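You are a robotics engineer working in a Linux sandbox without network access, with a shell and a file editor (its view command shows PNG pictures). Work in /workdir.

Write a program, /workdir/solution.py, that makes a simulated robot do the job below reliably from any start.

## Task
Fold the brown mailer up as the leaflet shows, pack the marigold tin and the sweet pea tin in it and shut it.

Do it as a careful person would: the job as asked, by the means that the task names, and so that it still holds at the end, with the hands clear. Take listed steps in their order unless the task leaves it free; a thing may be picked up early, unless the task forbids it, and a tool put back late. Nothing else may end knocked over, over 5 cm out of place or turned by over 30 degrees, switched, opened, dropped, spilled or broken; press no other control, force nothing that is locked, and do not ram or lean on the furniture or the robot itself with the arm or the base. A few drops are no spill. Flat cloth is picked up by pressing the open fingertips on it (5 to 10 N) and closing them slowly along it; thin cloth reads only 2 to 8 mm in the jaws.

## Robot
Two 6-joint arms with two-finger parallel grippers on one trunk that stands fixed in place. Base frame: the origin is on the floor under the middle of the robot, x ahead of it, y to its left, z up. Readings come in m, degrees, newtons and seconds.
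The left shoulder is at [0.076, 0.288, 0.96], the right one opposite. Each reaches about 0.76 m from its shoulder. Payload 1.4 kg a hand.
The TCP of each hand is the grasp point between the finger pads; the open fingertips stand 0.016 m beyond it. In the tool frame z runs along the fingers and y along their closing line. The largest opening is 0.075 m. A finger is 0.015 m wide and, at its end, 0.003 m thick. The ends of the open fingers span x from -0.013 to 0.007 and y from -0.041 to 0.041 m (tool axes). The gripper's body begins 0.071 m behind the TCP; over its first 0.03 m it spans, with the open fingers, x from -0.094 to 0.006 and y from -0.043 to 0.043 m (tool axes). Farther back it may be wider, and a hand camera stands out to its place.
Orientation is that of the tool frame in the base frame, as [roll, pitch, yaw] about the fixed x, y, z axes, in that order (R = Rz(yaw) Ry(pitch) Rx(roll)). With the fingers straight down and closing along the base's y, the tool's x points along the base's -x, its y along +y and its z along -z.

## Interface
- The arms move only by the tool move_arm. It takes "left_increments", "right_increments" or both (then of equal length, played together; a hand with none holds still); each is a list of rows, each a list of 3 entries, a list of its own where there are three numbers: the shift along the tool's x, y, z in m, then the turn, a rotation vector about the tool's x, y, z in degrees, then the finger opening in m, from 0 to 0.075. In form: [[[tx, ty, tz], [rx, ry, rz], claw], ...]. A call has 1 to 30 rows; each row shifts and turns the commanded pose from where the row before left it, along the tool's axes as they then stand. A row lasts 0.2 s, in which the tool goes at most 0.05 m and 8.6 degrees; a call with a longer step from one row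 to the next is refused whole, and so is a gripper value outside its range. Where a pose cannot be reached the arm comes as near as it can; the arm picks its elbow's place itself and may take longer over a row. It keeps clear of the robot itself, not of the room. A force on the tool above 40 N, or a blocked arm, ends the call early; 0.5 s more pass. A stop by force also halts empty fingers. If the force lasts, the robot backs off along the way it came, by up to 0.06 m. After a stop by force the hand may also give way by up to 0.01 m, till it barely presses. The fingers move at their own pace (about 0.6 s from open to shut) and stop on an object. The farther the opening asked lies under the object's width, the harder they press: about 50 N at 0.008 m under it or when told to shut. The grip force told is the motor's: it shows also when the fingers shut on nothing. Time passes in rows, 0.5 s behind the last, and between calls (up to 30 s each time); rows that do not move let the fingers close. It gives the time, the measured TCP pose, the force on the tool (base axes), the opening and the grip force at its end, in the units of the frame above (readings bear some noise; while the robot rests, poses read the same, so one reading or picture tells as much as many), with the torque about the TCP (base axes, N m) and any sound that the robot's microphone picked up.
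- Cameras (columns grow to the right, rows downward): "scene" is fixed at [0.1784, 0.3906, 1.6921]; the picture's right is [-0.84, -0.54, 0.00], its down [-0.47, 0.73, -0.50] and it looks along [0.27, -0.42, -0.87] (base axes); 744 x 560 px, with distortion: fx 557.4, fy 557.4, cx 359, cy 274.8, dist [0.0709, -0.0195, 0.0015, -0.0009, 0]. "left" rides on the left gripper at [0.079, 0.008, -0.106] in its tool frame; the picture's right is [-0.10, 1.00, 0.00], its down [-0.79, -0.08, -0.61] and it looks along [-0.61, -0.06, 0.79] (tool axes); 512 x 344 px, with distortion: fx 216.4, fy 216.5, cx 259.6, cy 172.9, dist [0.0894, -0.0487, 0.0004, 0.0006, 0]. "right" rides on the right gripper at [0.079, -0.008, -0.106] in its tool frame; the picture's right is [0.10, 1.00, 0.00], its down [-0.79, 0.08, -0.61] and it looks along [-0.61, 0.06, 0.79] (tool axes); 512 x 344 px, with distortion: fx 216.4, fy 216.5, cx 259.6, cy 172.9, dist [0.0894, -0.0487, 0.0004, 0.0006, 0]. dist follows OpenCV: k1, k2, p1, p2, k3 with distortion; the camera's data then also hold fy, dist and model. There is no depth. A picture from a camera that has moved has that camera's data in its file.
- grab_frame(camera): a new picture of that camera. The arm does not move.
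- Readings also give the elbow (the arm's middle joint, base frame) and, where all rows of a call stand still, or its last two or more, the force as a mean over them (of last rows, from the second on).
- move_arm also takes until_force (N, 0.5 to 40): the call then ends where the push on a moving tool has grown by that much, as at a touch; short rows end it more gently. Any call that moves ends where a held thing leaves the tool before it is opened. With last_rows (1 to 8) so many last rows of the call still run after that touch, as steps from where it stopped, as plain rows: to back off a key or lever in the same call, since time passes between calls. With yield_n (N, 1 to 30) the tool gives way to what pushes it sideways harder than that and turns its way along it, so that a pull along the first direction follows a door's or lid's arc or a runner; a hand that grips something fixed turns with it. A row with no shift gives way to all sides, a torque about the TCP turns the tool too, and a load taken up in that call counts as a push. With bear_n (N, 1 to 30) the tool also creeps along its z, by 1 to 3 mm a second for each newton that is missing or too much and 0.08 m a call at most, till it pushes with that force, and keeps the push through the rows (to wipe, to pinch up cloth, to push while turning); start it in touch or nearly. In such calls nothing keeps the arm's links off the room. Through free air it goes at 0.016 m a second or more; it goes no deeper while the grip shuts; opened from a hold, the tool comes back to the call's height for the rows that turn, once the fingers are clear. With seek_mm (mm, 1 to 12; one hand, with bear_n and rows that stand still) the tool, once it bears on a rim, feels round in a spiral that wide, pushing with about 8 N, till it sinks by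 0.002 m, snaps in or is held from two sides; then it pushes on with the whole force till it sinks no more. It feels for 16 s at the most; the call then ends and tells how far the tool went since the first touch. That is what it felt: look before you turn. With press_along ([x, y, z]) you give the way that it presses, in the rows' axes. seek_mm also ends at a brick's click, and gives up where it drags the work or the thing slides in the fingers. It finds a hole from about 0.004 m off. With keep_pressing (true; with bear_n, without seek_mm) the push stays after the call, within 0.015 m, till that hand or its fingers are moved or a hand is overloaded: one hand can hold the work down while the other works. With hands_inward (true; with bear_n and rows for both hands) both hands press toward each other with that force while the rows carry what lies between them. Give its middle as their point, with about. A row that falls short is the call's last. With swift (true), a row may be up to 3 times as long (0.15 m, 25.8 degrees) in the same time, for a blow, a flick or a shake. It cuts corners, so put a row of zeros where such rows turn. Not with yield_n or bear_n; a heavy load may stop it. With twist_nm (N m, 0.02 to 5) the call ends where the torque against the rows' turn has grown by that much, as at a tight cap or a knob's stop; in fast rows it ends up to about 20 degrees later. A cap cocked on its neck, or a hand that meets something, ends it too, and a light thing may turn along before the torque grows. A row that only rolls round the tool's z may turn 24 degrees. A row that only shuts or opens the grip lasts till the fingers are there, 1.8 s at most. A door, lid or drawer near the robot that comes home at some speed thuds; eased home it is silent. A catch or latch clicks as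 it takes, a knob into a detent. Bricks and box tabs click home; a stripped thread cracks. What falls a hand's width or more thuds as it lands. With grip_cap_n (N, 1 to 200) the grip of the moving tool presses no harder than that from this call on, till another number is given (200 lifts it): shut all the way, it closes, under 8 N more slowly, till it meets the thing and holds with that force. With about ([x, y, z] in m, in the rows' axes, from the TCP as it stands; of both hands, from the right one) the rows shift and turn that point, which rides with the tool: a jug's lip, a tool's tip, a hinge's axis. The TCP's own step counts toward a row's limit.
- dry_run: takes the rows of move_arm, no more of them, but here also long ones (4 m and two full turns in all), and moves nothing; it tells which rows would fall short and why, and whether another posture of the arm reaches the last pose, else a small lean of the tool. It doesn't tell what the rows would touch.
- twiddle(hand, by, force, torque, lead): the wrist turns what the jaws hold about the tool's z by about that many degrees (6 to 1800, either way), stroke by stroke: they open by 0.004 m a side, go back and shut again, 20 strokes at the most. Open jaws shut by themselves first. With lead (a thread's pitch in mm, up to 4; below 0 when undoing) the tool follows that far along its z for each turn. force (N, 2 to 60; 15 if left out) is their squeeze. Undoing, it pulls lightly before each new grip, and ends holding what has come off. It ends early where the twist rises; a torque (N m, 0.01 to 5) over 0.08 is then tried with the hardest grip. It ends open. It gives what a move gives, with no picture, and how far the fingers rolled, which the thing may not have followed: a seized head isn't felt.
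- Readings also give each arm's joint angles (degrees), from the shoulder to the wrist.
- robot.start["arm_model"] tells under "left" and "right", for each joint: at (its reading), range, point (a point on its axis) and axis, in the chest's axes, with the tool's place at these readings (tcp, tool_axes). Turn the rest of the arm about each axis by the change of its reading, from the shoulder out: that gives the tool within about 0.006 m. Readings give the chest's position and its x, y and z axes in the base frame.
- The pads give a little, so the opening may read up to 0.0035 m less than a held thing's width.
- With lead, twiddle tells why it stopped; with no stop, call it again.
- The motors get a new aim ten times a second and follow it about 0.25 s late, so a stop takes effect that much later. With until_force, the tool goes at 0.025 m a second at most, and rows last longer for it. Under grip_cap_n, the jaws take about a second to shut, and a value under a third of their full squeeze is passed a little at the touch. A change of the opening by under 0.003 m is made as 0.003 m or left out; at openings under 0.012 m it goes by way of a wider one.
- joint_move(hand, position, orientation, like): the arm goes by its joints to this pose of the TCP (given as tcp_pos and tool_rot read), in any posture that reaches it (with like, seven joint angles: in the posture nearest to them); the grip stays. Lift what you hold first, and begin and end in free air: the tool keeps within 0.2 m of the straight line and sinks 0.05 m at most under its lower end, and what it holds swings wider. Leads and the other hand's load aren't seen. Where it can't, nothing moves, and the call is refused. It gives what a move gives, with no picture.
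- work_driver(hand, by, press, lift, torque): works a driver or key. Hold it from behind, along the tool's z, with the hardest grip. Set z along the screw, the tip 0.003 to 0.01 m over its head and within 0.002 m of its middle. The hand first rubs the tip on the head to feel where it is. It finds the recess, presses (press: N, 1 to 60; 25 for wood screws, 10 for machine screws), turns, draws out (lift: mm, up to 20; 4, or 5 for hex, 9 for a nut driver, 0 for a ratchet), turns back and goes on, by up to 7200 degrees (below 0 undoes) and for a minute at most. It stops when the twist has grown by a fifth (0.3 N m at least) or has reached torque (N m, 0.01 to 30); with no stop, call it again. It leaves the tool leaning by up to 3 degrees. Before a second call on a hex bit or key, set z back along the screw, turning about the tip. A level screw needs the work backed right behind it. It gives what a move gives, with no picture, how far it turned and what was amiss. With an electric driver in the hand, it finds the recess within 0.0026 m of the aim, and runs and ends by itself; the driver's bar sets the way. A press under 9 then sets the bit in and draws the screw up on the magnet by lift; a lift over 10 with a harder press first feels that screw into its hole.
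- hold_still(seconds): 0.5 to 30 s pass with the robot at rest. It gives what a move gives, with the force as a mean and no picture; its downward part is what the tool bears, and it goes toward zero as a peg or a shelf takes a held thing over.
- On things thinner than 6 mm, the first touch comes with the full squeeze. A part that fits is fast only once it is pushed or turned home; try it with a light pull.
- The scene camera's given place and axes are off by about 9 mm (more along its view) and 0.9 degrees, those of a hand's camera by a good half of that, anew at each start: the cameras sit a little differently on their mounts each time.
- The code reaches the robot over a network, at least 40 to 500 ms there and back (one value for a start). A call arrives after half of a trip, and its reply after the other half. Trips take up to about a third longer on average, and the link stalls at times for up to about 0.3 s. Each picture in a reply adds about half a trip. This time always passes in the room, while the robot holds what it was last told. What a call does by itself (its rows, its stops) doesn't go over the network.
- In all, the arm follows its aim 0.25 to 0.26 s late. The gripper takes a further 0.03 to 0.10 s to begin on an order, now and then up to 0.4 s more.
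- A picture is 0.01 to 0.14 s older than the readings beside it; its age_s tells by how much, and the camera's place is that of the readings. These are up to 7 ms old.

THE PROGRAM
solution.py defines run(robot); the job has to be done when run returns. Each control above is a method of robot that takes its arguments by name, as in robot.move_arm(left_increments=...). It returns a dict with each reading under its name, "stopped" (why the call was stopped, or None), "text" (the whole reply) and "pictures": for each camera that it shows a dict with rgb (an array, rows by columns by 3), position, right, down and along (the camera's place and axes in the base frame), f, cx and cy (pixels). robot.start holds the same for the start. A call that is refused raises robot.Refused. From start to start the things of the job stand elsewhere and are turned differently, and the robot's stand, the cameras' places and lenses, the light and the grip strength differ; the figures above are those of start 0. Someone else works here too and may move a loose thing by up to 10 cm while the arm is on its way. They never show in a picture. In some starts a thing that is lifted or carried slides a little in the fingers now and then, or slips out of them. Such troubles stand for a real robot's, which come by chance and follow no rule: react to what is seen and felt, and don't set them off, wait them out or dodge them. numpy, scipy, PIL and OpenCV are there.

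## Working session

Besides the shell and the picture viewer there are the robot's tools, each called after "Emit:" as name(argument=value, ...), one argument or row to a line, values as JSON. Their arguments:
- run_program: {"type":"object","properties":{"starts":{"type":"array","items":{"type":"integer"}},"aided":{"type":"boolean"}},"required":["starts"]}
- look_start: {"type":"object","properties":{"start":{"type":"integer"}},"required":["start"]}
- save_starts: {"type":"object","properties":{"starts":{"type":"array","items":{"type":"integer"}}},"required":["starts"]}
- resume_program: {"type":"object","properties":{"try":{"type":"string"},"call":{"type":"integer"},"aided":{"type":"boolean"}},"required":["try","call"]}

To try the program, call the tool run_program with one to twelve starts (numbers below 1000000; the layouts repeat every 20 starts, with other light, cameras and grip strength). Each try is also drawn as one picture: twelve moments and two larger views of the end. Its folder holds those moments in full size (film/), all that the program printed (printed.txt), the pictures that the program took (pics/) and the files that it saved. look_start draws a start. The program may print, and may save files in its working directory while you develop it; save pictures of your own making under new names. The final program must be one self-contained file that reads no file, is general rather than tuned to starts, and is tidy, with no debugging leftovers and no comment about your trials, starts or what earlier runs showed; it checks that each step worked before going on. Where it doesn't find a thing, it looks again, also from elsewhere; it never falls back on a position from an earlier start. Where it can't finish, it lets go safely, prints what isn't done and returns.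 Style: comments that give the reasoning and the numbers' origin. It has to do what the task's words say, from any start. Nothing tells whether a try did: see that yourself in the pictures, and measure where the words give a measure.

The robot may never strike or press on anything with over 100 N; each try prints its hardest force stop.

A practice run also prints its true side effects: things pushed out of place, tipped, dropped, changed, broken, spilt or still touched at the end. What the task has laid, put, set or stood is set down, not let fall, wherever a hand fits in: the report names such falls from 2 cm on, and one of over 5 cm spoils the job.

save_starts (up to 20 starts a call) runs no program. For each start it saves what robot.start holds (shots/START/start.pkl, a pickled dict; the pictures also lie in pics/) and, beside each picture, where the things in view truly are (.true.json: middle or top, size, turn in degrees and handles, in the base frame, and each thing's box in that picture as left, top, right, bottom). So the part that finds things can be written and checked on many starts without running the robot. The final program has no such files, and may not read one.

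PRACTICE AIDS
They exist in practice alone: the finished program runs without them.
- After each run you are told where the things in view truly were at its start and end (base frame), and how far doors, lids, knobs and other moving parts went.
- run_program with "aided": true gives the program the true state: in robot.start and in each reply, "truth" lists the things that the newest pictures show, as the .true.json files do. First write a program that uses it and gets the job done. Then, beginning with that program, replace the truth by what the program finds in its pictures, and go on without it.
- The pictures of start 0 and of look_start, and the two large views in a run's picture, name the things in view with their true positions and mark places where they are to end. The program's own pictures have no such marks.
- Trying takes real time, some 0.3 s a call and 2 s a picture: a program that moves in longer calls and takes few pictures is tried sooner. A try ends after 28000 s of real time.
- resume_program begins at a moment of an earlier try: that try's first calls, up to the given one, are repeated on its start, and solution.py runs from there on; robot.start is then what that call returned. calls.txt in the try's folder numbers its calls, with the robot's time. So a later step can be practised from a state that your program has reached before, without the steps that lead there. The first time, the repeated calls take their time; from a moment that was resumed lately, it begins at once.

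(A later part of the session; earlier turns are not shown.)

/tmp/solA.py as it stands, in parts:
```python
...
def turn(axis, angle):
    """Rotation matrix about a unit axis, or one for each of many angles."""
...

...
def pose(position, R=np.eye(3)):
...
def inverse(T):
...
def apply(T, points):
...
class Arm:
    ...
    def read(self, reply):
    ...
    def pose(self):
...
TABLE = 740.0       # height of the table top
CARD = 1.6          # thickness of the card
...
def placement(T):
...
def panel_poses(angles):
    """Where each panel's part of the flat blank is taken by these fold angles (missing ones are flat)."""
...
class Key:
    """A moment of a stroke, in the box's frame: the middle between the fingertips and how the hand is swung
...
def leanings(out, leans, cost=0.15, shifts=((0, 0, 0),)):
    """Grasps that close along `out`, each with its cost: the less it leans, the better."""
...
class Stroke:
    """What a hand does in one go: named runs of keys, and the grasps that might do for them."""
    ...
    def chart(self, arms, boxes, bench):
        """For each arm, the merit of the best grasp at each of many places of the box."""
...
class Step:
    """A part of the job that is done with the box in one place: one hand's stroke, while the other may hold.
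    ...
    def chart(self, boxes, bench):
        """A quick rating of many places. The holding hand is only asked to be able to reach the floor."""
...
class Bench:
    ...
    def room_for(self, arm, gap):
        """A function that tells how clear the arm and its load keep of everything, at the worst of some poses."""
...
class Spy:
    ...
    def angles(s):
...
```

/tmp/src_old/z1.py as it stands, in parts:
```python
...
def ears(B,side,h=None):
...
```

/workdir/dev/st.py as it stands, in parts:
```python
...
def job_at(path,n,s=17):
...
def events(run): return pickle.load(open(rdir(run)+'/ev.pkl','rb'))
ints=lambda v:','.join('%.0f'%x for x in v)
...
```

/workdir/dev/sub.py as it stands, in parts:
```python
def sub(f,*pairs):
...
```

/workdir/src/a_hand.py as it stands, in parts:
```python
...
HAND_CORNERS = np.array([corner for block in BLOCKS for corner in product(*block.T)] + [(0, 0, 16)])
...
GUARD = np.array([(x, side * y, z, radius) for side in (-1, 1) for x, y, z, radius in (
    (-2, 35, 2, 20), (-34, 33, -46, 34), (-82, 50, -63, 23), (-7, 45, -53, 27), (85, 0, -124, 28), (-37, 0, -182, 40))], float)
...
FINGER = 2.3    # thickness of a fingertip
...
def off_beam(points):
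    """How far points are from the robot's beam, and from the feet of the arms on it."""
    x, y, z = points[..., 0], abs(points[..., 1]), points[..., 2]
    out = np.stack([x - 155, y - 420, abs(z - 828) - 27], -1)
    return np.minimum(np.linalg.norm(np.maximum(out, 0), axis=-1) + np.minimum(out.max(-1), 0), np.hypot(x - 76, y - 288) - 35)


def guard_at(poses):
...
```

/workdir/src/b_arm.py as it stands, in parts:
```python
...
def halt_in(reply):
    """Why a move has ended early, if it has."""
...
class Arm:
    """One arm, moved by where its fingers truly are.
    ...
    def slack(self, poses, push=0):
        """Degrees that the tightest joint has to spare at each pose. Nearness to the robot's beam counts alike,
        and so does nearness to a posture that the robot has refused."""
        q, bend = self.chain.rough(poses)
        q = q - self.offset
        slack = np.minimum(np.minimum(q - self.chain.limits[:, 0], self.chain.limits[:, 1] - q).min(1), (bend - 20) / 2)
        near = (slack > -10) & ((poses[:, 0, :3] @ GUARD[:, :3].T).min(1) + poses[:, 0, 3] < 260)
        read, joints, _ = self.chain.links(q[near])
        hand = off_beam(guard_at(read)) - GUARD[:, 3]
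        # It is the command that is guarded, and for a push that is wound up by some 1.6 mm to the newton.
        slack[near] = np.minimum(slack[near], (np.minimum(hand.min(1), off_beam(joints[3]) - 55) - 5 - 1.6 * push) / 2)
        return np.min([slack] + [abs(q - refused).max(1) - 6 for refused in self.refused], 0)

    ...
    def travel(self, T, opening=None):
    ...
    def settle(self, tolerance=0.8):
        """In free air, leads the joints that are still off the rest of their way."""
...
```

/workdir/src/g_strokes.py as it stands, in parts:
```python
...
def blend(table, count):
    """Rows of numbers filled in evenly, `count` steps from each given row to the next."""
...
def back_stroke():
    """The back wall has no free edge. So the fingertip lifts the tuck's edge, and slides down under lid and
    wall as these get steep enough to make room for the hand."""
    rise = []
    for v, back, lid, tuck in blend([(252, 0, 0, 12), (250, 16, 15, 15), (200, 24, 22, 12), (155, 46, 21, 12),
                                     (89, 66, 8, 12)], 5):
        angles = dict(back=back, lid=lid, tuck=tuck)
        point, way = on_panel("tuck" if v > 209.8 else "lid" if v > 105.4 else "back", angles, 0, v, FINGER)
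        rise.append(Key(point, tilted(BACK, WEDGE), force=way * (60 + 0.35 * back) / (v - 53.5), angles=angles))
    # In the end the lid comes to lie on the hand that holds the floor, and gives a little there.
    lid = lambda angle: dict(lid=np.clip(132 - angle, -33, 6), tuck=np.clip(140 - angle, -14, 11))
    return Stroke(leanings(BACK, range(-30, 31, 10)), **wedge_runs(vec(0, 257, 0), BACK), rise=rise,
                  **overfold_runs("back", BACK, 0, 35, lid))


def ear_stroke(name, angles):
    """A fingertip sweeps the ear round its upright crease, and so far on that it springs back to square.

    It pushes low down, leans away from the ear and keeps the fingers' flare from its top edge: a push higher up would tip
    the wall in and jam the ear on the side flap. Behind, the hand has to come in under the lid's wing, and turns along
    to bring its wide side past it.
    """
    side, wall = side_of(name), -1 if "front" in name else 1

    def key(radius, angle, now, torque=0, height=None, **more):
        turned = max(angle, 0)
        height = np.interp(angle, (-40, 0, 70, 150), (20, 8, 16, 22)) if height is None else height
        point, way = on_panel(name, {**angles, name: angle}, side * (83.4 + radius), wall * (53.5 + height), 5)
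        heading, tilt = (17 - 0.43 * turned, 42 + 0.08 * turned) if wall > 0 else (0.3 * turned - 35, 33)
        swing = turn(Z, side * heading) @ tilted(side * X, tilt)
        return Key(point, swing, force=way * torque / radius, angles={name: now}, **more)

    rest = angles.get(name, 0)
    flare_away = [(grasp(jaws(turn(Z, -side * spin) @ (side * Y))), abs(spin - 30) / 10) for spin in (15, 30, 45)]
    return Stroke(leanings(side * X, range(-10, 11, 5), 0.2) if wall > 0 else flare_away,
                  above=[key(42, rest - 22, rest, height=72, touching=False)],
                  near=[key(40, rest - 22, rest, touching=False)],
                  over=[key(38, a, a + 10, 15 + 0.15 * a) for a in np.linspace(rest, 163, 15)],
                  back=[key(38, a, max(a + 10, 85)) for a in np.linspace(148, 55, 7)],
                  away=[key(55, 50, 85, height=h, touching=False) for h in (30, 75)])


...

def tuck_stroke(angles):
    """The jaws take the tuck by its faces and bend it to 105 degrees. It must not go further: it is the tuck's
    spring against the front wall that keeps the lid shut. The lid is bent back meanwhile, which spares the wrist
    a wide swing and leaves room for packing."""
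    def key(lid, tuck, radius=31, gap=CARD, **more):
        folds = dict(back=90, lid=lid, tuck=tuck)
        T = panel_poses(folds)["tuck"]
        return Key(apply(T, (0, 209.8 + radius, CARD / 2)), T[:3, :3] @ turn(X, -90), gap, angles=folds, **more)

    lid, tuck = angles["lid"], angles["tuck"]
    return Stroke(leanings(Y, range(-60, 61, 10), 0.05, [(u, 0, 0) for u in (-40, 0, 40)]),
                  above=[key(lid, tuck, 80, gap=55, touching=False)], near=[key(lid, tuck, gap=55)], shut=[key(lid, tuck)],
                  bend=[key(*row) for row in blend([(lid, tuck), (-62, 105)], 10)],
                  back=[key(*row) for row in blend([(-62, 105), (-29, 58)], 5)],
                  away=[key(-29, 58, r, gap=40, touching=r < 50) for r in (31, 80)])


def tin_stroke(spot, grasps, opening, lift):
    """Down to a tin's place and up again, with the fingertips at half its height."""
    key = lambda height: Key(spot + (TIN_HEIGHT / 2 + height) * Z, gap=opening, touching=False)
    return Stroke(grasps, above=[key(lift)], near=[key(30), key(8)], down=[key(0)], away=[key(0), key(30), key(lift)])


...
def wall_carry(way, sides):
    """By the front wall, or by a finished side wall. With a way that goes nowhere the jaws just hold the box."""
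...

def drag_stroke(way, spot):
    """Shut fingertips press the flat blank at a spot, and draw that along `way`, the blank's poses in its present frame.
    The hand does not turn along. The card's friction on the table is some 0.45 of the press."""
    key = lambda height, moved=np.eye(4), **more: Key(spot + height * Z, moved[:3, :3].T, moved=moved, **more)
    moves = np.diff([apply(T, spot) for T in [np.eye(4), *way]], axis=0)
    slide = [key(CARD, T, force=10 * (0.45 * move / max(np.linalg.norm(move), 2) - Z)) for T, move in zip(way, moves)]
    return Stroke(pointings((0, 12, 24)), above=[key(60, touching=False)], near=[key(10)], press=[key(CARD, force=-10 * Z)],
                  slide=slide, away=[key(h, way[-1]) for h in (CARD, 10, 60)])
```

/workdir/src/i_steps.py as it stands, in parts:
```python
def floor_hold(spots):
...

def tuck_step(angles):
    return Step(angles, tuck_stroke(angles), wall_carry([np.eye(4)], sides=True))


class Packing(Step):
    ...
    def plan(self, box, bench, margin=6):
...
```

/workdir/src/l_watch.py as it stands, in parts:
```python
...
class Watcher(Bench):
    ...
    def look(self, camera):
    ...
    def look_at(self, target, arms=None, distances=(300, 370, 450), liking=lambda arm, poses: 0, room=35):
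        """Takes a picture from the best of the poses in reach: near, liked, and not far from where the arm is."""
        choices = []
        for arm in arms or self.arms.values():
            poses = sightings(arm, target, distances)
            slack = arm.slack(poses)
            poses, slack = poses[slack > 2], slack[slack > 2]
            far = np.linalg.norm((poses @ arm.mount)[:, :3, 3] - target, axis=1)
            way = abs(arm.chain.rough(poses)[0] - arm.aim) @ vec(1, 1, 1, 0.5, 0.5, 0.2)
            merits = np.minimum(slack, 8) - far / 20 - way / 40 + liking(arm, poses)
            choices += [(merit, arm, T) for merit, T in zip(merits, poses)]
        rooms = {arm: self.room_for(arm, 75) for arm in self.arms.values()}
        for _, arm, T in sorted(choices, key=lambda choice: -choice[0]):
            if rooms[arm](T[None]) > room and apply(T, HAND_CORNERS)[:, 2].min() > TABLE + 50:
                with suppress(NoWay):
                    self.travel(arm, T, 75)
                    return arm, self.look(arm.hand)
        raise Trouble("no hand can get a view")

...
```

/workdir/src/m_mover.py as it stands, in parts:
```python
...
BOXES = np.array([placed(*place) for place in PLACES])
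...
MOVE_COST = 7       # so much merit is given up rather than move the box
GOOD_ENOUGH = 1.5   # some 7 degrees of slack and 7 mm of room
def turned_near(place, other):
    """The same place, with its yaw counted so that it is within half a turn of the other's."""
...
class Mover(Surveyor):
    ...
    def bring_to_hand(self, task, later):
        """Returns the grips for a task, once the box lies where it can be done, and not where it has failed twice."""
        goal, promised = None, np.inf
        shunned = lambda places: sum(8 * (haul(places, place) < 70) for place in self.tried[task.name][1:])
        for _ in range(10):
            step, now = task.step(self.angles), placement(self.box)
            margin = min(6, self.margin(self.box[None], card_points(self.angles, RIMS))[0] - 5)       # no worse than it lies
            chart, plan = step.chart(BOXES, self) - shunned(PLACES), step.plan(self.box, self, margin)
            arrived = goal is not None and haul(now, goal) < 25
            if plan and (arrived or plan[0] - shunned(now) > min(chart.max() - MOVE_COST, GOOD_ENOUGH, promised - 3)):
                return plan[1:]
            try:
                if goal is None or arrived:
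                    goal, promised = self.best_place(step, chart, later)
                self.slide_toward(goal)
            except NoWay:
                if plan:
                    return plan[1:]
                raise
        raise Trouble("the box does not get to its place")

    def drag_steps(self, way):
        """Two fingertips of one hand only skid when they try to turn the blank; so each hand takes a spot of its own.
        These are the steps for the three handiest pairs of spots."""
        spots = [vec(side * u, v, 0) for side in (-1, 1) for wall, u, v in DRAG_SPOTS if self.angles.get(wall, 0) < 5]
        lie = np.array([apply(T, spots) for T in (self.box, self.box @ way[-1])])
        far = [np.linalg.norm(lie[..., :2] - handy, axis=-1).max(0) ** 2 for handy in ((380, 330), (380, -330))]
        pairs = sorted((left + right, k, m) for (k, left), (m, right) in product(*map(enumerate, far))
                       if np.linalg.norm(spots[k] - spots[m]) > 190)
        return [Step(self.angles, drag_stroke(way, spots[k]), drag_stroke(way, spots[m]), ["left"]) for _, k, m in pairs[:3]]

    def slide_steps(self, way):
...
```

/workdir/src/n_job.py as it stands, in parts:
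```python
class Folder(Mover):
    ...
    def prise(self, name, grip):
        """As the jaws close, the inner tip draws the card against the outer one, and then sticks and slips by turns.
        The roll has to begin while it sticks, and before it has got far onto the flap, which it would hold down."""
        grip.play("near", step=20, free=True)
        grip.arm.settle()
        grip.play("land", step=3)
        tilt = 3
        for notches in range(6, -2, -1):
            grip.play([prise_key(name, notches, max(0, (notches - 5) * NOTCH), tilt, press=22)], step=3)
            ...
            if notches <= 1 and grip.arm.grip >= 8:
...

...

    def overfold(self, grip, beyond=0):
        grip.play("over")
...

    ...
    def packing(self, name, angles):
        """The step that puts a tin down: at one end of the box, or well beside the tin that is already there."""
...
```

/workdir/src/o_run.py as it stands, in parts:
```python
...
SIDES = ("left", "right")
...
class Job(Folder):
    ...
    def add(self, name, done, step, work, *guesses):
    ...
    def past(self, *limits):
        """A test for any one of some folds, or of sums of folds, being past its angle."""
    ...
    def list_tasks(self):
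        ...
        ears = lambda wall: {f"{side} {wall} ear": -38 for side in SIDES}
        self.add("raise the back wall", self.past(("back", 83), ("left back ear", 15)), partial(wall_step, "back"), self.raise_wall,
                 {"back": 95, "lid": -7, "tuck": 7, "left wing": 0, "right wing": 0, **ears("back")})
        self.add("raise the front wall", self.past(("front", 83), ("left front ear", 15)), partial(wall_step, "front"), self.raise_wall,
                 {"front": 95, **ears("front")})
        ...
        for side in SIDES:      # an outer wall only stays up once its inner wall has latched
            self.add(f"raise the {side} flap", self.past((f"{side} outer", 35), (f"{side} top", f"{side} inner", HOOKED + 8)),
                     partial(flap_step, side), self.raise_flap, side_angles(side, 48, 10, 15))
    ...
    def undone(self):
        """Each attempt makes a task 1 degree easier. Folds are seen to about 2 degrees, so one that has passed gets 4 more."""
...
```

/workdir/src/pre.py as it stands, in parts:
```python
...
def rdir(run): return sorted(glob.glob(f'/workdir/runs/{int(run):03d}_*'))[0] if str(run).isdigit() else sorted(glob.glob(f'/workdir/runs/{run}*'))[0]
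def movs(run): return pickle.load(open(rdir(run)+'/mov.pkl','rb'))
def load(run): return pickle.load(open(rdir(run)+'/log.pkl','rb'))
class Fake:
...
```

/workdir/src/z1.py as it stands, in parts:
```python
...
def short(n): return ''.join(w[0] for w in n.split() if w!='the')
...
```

```bash
cd /workdir; cat > dev/slides.py <<'EOF'
exec(open('/workdir/dev/st.py').read())
import sys
for run in sys.argv[1:]:
    s=int(run.split('start')[1]); M=movs(run); E=events(run); S=sorted(pickle.load(open(rdir(run)+'/states.pkl','rb'))); B=job_at(run,S[0],s%20)
    for k,e in enumerate(E):
        both=[m for m in M if k and E[k-1]['n']<m['n']<e['n'] and len(m['hand'])==2]
        if not both or e['kind']!='inspect': continue
        a,b=e['trail'][0],e['trail'][-1]; t=e['true'][0]; pre=[m for m in M if m['n']<both[0]['n']][-1]; o=[]
        for h,arm in B.arms.items():
            arm.refused=[]; arm.read(pre['r']); p0=apply(arm.pose(),16*Z); f0=arm.force; arm.read(both[-1]['r']); p1=apply(arm.pose(),16*Z); spot=apply(inverse(a),p0)
            o.append('%s@%s Fz%.0f>%.0f z%.0f lag%s slip%s'%(h[0],ints(spot[:2]),f0[2],arm.force[2],p1[2]-TABLE,ints((apply(b,spot)-p1)[:2]),ints((p1-apply(t,spot))[:2])))
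        print(run[9:],k,ints(placement(a)),'plan',ints(turned_near(placement(b),placement(a))-placement(a)),'miss',ints(turned_near(placement(t),placement(b))-placement(b)),*o)
EOF
python3 dev/slides.py 087_start22 087_start23 087_start6 087_start39 087_start32
```

```text
22 8 289,263,-85 plan 44,-107,88 miss -41,29,-29 l@-50,186 Fz12>8 z1 lag-1,2 slip-54,-35 r@118,-9 Fz13>9 z-2 lag5,-18 slip53,46
22 15 292,182,-27 plan 58,-31,41 miss -38,19,-19 l@48,186 Fz11>9 z1 lag-2,-3 slip-22,-7 r@47,-43 Fz14>13 z1 lag14,-6 slip35,3
22 18 313,169,-4 plan 38,-20,19 miss -25,11,-11 l@44,187 Fz13>8 z0 lag-8,-3 slip-2,-5 r@42,-40 Fz14>11 z-2 lag12,-2 slip20,-0
23 10 388,163,-120 plan 13,47,-75 miss -3,-16,20 l@-47,-38 Fz10>10 z1 lag-6,10 slip20,-12 r@54,185 Fz12>10 z3 lag-2,7 slip-57,33
23 17 399,189,-175 plan -0,19,-20 miss -1,-2,9 l@59,-36 Fz12>10 z-0 lag6,3 slip2,7 r@-46,192 Fz11>7 z1 lag-9,4 slip-20,-2
6 6 440,220,-110 plan -15,19,-40 miss 14,-8,22 l@-47,-38 Fz12>12 z1 lag1,3 slip8,1 r@112,69 Fz12>8 z1 lag-13,5 slip-49,19
6 11 440,232,-129 plan -15,9,-22 miss 11,-7,12 l@-47,-37 Fz12>12 z1 lag-4,2 slip4,2 r@59,188 Fz12>7 z-2 lag-3,2 slip-47,-8
6 14 437,235,-139 plan -13,4,-12 miss 7,-5,8 l@-45,-37 Fz12>10 z1 lag0,1 slip1,2 r@57,190 Fz11>8 z-2 lag-4,-0 slip-30,-3
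6 17 433,235,-143 plan -7,3,-8 miss 3,-3,6 l@-47,-39 Fz12>12 z1 lag0,1 slip3,1 r@61,189 Fz12>6 z-2 lag-7,-1 slip-16,-1
6 20 429,236,-144 plan -5,5,-6 miss 3,-5,4 l@-45,-37 Fz13>12 z1 lag1,0 slip1,4 r@58,190 Fz11>7 z1 lag-5,-2 slip-12,3
6 23 429,237,-146 plan -2,1,-4 miss 2,-3,2 l@-46,-39 Fz13>10 z1 lag-9,3 slip8,-0 r@59,189 Fz11>8 z0 lag-1,-0 slip-7,2
6 26 429,236,-149 plan -5,4,-16 miss 1,2,8 l@56,-37 Fz13>10 z1 lag-0,-0 slip1,7 r@59,192 Fz11>7 z-1 lag-5,-1 slip-23,-2
6 31 426,240,-158 plan -1,-31,-37 miss 5,12,16 l@53,-36 Fz11>12 z1 lag-5,3 slip11,-2 r@57,192 Fz12>7 z2 lag-5,10 slip-51,1
6 36 432,218,-180 plan -7,20,-15 miss 2,-1,6 l@57,-35 Fz12>11 z0 lag-1,-2 slip4,9 r@-41,197 Fz12>8 z-0 lag-8,1 slip-17,0
39 6 461,234,-92 plan -1,16,-27 miss 3,3,6 l@-105,-79 Fz12>10 z1 lag-6,-4 slip16,4 r@120,-6 Fz13>12 z1 lag-5,-5 slip-9,8
39 9 465,256,-114 plan 9,15,-51 miss 8,-4,21 l@-48,-38 Fz11>11 z-0 lag-3,4 slip16,-10 r@112,71 Fz14>11 z2 lag-16,5 slip-34,25
39 16 484,276,-144 plan -36,-69,64 miss -4,-2,-4 l@-113,-2 Fz12>9 z2 lag13,4 slip-17,-4 r@115,74 Fz13>10 z-0 lag-4,-2 slip15,10
39 19 449,210,-85 plan 30,-57,55 miss -11,15,-20 l@-105,73 Fz11>6 z1 lag-2,4 slip-30,-31 r@56,-43 Fz14>10 z-1 lag7,-10 slip29,-0
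39 22 467,169,-51 plan 6,-21,20 miss -1,5,-9 l@-107,70 Fz12>8 z0 lag-4,-1 slip-13,-11 r@49,-41 Fz11>11 z-0 lag3,-1 slip8,-2
39 25 475,158,-39 plan -23,-67,39 miss 2,4,-15 l@-52,130 Fz12>8 z1 lag2,-0 slip-39,-13 r@46,-46 Fz13>9 z-1 lag0,4 slip11,2
39 30 453,97,-15 plan -4,23,15 miss -1,-5,-4 l@-56,189 Fz10>10 z-1 lag-1,-0 slip-11,2 r@-54,-41 Fz14>13 z2 lag1,-7 slip2,7
39 33 448,117,-4 plan 0,2,4 miss -2,-1,-2 l@-57,188 Fz12>8 z-0 lag-3,-1 slip-1,0 r@-55,-41 Fz13>12 z1 lag-1,0 slip4,-1
39 36 446,120,-2 plan 3,-0,2 miss -2,-1,-1 l@-57,188 Fz12>9 z0 lag-1,1 slip-2,-1 r@-54,-36 Fz12>11 z1 lag-0,1 slip3,-1
32 6 329,-14,-110 plan -28,45,20 miss -1,4,-0 l@-116,-2 Fz12>8 z1 lag10,-7 slip-9,3 r@108,75 Fz10>7 z1 lag-7,-16 slip8,12
32 11 298,32,-90 plan 4,29,30 miss 10,10,2 l@-106,72 Fz12>6 z2 lag13,-14 slip-20,3 r@119,-6 Fz10>8 z0 lag-16,-20 slip2,8
32 16 312,70,-59 plan 37,-8,58 miss -4,12,-10 l@-53,185 Fz12>6 z1 lag6,-3 slip-34,-16 r@110,-80 Fz12>9 z-0 lag-3,-8 slip23,13
```

```bash
cd /workdir; cat > /tmp/e8.py <<'EOF'
exec(open('/workdir/dev/sub.py').read())
sub('a_hand.py',('''    """How far points are from the robot's beam, and from the feet of the arms on it."""''','''    """How far points are from the robot's beam, from the feet of the arms on it, and from the space over its middle."""'''),
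('''    return np.minimum(np.linalg.norm(np.maximum(out, 0), axis=-1) + np.minimum(out.max(-1), 0), np.hypot(x - 76, y - 288) - 35)
''','''    beam = np.linalg.norm(np.maximum(out, 0), axis=-1) + np.minimum(out.max(-1), 0)
    return np.min([beam, np.hypot(x - 76, y - 288) - 35, np.hypot(x, y) - 90], 0)
'''))
sub('b_arm.py',('''        hand = off_beam(guard_at(read)) - GUARD[:, 3]
''','''        balls, upper_arm = guard_at(read), np.linspace(joints[1], joints[2], 10)[:, :, None]
        hand = np.minimum(off_beam(balls), np.linalg.norm(balls - upper_arm, axis=-1).min(0) - 42) - GUARD[:, 3]
'''))
sub('l_watch.py',('''            poses, slack = poses[slack > 2], slack[slack > 2]
''','''            usable = (slack > 2) & ((poses @ arm.mount)[:, 0, 3] > 150)       # further back, the beam is in the picture
            poses, slack = poses[usable], slack[usable]
'''),
('''        rooms = {arm: self.room_for(arm, 75) for arm in self.arms.values()}
        for _, arm, T in sorted(choices, key=lambda choice: -choice[0]):
            if rooms[arm](T[None]) > room and apply(T, HAND_CORNERS)[:, 2].min() > TABLE + 50:
                with suppress(NoWay):
                    self.travel(arm, T, 75)
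                    return arm, self.look(arm.hand)
''','''        rooms, stops = {arm: self.room_for(arm, 75) for arm in self.arms.values()}, 0
        for _, arm, T in sorted(choices, key=lambda choice: -choice[0]):
            if stops < 3 and rooms[arm](T[None]) > room and apply(T, HAND_CORNERS)[:, 2].min() > TABLE + 50:
                try:
                    self.travel(arm, T, 75)
                    return arm, self.look(arm.hand)
                except Trouble as trouble:
                    stops += not isinstance(trouble, NoWay)
'''))
sub('g_strokes.py',
('''    wall as these get steep enough to make room for the hand."""
    rise = []
    for v, back, lid, tuck in blend([(252, 0, 0, 12), (250, 16, 15, 15), (200, 24, 22, 12), (155, 46, 21, 12),
                                     (89, 66, 8, 12)], 5):
''','''    wall as these get steep enough to make room for the hand. It slides in a zigzag, which turns most of its friction
    sideways: dragging straight down, that would hold the wall down and fold the lid instead."""
    rise, sways = [], [0] * 5 + [15, -15] * 7 + [0]
    path = blend([(252, 0, 0, 12), (250, 16, 15, 15), (200, 24, 22, 12), (155, 46, 21, 12), (89, 66, 8, 12)], 5)
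    for u, (v, back, lid, tuck) in zip(sways, path):
'''),('angles, 0, v, FINGER)\n        rise.append','angles, u, v, FINGER)\n        rise.append'),
('np.linspace(rest, 163, 15)','np.linspace(rest, 168, 15)'),('np.linspace(148, 55, 7)','np.linspace(153, 55, 7)'),
('def drag_stroke(way, spot):','def drag_stroke(way, spot, press=12):'),
('force=10 * (0.45 * move','force=press * (0.45 * move'),('press=[key(CARD, force=-10 * Z)],\n                  slide','press=[key(CARD, force=-press * Z)],\n                  slide'))
s=open('/workdir/src/g_strokes.py').read(); a=s.index('def tuck_stroke'); b=s.index('def tin_stroke')
s=s[:a]+'''def tuck_stroke(angles, bent, rest):
    """The jaws take the tuck by its faces. That lets them set the folds of back wall, lid and tuck all at once:
    first to `bent`, then to about where these will spring back to."""
    def key(back, lid, tuck, radius=31, gap=CARD, **more):
        folds = dict(back=back, lid=lid, tuck=tuck)
        T = panel_poses(folds)["tuck"]
        return Key(apply(T, (0, 209.8 + radius, CARD / 2)), T[:3, :3] @ turn(X, -90), gap, angles=folds, **more)

    now = angles["back"], angles["lid"], angles["tuck"]
    return Stroke(leanings(Y, range(-60, 61, 10), 0.05, [(u, 0, 0) for u in (-40, 0, 40)]),
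                  above=[key(*now, 80, gap=55, touching=False)], near=[key(*now, gap=55)], shut=[key(*now)],
                  bend=[key(*row) for row in blend([now, bent], 10)], back=[key(*row) for row in blend([bent, rest], 5)],
                  away=[key(*rest, r, gap=40, touching=r < 50) for r in (31, 80)])


'''+s[b:]
open('/workdir/src/g_strokes.py','w').write(s)
sub('i_steps.py',('''def tuck_step(angles):
    return Step(angles, tuck_stroke(angles), wall_carry([np.eye(4)], sides=True))
''','''def straighten_step(angles):
    """For when the lid has folded in place of the back wall. From 24 degrees the other way it springs back to flat."""
    return Step(angles, tuck_stroke(angles, (58, -24, 8), (48, -8, 5)), floor_hold(product((-35, 0, 35), (-24, -36))))


def tuck_step(angles):
    """The tuck must not go beyond 105 degrees: it is its spring against the front wall that keeps the lid shut.
    The lid is bent back meanwhile, which spares the wrist a wide swing and leaves room for packing."""
    return Step(angles, tuck_stroke(angles, (90, -62, 105), (90, -29, 58)), wall_carry([np.eye(4)], sides=True))
'''))
sub('n_job.py',('''        grip.arm.settle()
        self.overfold(grip)
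''','''        grip.arm.settle()
        self.overfold(grip, 3)
'''),('def overfold(self, grip, beyond=0):','def overfold(self, grip, beyond):'))
sub('o_run.py',('''        self.add("raise the back wall", self.past(("back", 83), ("left back ear", 15)), partial(wall_step, "back"), self.raise_wall,
                 {"back": 95, "lid": -7, "tuck": 7, "left wing": 0, "right wing": 0, **ears("back")})
''','''        wings = {f"{side} wing": 0 for side in SIDES}
        self.add("straighten the lid", lambda ease: self.angles.get("back", 0) > 55 or self.angles.get("lid", 0) < 35,
                 straighten_step, self.bend_tuck, {"back": 26, "lid": -3, "tuck": 3})
        self.add("raise the back wall", self.past(("back", 83), ("left back ear", 15)), partial(wall_step, "back"), self.raise_wall,
                 {"back": 92, "lid": -7, "tuck": 10, **wings, **ears("back")}, {"back": 16, "lid": 90, "tuck": -10})
'''),('(f"{side} outer", 35)','(f"{side} outer", 30)'))
sub('m_mover.py',('''        These are the steps for the three handiest pairs of spots."""''','''        These are the steps for the three handiest pairs of spots. The hand with the shorter way only presses lightly,
        as the card under it brakes the turn."""'''),
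('''        return [Step(self.angles, drag_stroke(way, spots[k]), drag_stroke(way, spots[m]), ["left"]) for _, k, m in pairs[:3]]
''','''        lengths = np.linalg.norm(lie[1] - lie[0], axis=1) + 1
        drag = lambda own, other: drag_stroke(way, spots[own], 3 + 12 * lengths[own] / max(lengths[own], lengths[other]))
        return [Step(self.angles, drag(k, m), drag(m, k), ["left"]) for _, k, m in pairs[:3]]
'''),
('        for _ in range(10):\n            step, now','        for slides in range(10):\n            step, now'),
('''> min(chart.max() - MOVE_COST, GOOD_ENOUGH, promised - 3)):''','''> min(chart.max() - MOVE_COST, GOOD_ENOUGH, promised - 3) - slides / 2):'''))
EOF
python3 /tmp/e8.py; cat > /tmp/p2.py <<'EOF'
exec(open('/workdir/dev/st.py').read())
B=job_at('087_start6',405,6); print({short(k):round(v) for k,v in B.angles.items()},[t.name for t in B.undone()[:2]])
for l in(0,5):
    B.leeway=l; S=straighten_step(B.angles); c=S.chart(BOXES,B); p=S.plan(B.box,B); print(l,p and p[0],c.max(),(c>0).sum(),[(lambda q:q and round(q[0]))(S.plan(BOXES[i],B)) for i in np.argsort(-c)[:8]])
A={h:Arm(Fake(1),h) for h in('left','right')}
for m in movs('087_start21'):
    if halt_in(m['r']): a=A[m['hand'][0]]; a.read(m['r']); a.refused=[]; print('%.0f'%a.slack(a.pose()[None])[0],end=' ')
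# how many postures that the robot did take does the guard now forbid?
for run,s in(('087_start32',12),('086_start17',17),('087_start6',6)):
    A={h:Arm(Fake(s),h) for h in('left','right')}; bad=[]
    for m in movs(run):
        for h in m['hand']:
            a=A[h]; a.read(m['r']); a.refused=[]; sl=a.slack(a.pose()[None])[0]
            if sl<0: bad.append((m['n'],round(sl)))
    print(run,len(bad),bad[:14])
EOF
python3 /tmp/p2.py
```

```text
{'f': 16, 'b': 17, 'l': 87, 't': 10, 'rbe': -30, 'ri': 11, 'rw': 0, 'lbe': -1, 'li': 9, 'lw': 2} ['straighten the lid', 'raise the back wall']
0 None 10.402780417231686 168 [10, 10, 10, 10, 10, 10, 10, 10]
5 None 10.402780417231686 169 [10, 10, 10, 10, 10, 10, 10, 10]
-37 -52 -45 -7 087_start32 11 [(7, -27), (44, -1), (45, -19), (51, -12), (57, -25), (63, -27), (68, -6), (102, -2), (668, 0), (669, 0), (959, -4)]
086_start17 2 [(797, -4), (820, -8)]
087_start6 1 [(7, -26)]
```

```bash
cd /workdir; cat mk.sh; cat mockall.sh; ./mk.sh z1.py; cp solution.py /tmp/solA.py; wc -l solution.py src/*.py; nproc
```

```text
#!/bin/bash
cd /workdir/src; cat [a-w]_*.py x_dev.py "$@" > ../solution.py
#!/bin/bash
# usage: mockall.sh solfile starts...
S=$1; shift; export OMP_NUM_THREADS=1 OPENBLAS_NUM_THREADS=1 SOL=$S
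printf '%s\n' "$@" | xargs -P2 -I{} sh -c 'python3 /workdir/dev/mockbot.py {} 2>&1 | tr "\n" " " | cut -c1-330; echo' > /tmp/mockall.txt 2>&1
  2637 solution.py
    98 src/a_geom.py
    85 src/a_hand.py
   295 src/b_arm.py
   103 src/c_model.py
    77 src/d_cam.py
   167 src/d_fit.py
    50 src/e_flat.py
    47 src/e_state.py
    74 src/e_things.py
   205 src/f_plan.py
   355 src/g_strokes.py
   138 src/h_bench.py
    88 src/i_steps.py
    96 src/l_watch.py
   160 src/l_xsurvey.py
   164 src/m_mover.py
   164 src/n_job.py
   133 src/o_run.py
    16 src/pre.py
    13 src/t1.py
    19 src/t2.py
    43 src/x_dev.py
     2 src/y_ck.py
    95 src/z1.py
  5324 total
2
```

```bash
cd /workdir; time ./mockall.sh /tmp/solA.py 1 19 6 2; cat /tmp/mockall.txt
```

```text
DONE 577 calls, cpu 211 again: {} help 0  mock 19 sim 1471 s, 549 calls, 28 pics, cpu 226 s 

DONE 616 calls, cpu 275 again: {} help 0  mock 1 sim 1603 s, 588 calls, 28 pics, cpu 291 s 

DONE 548 calls, cpu 224 again: {} help 0  mock 6 sim 1381 s, 520 calls, 28 pics, cpu 228 s 

DONE 534 calls, cpu 234 again: {} help 0  mock 2 sim 1347 s, 506 calls, 28 pics, cpu 239 s 

real	8m52.048s
user	15m17.939s
sys	0m29.541s
```

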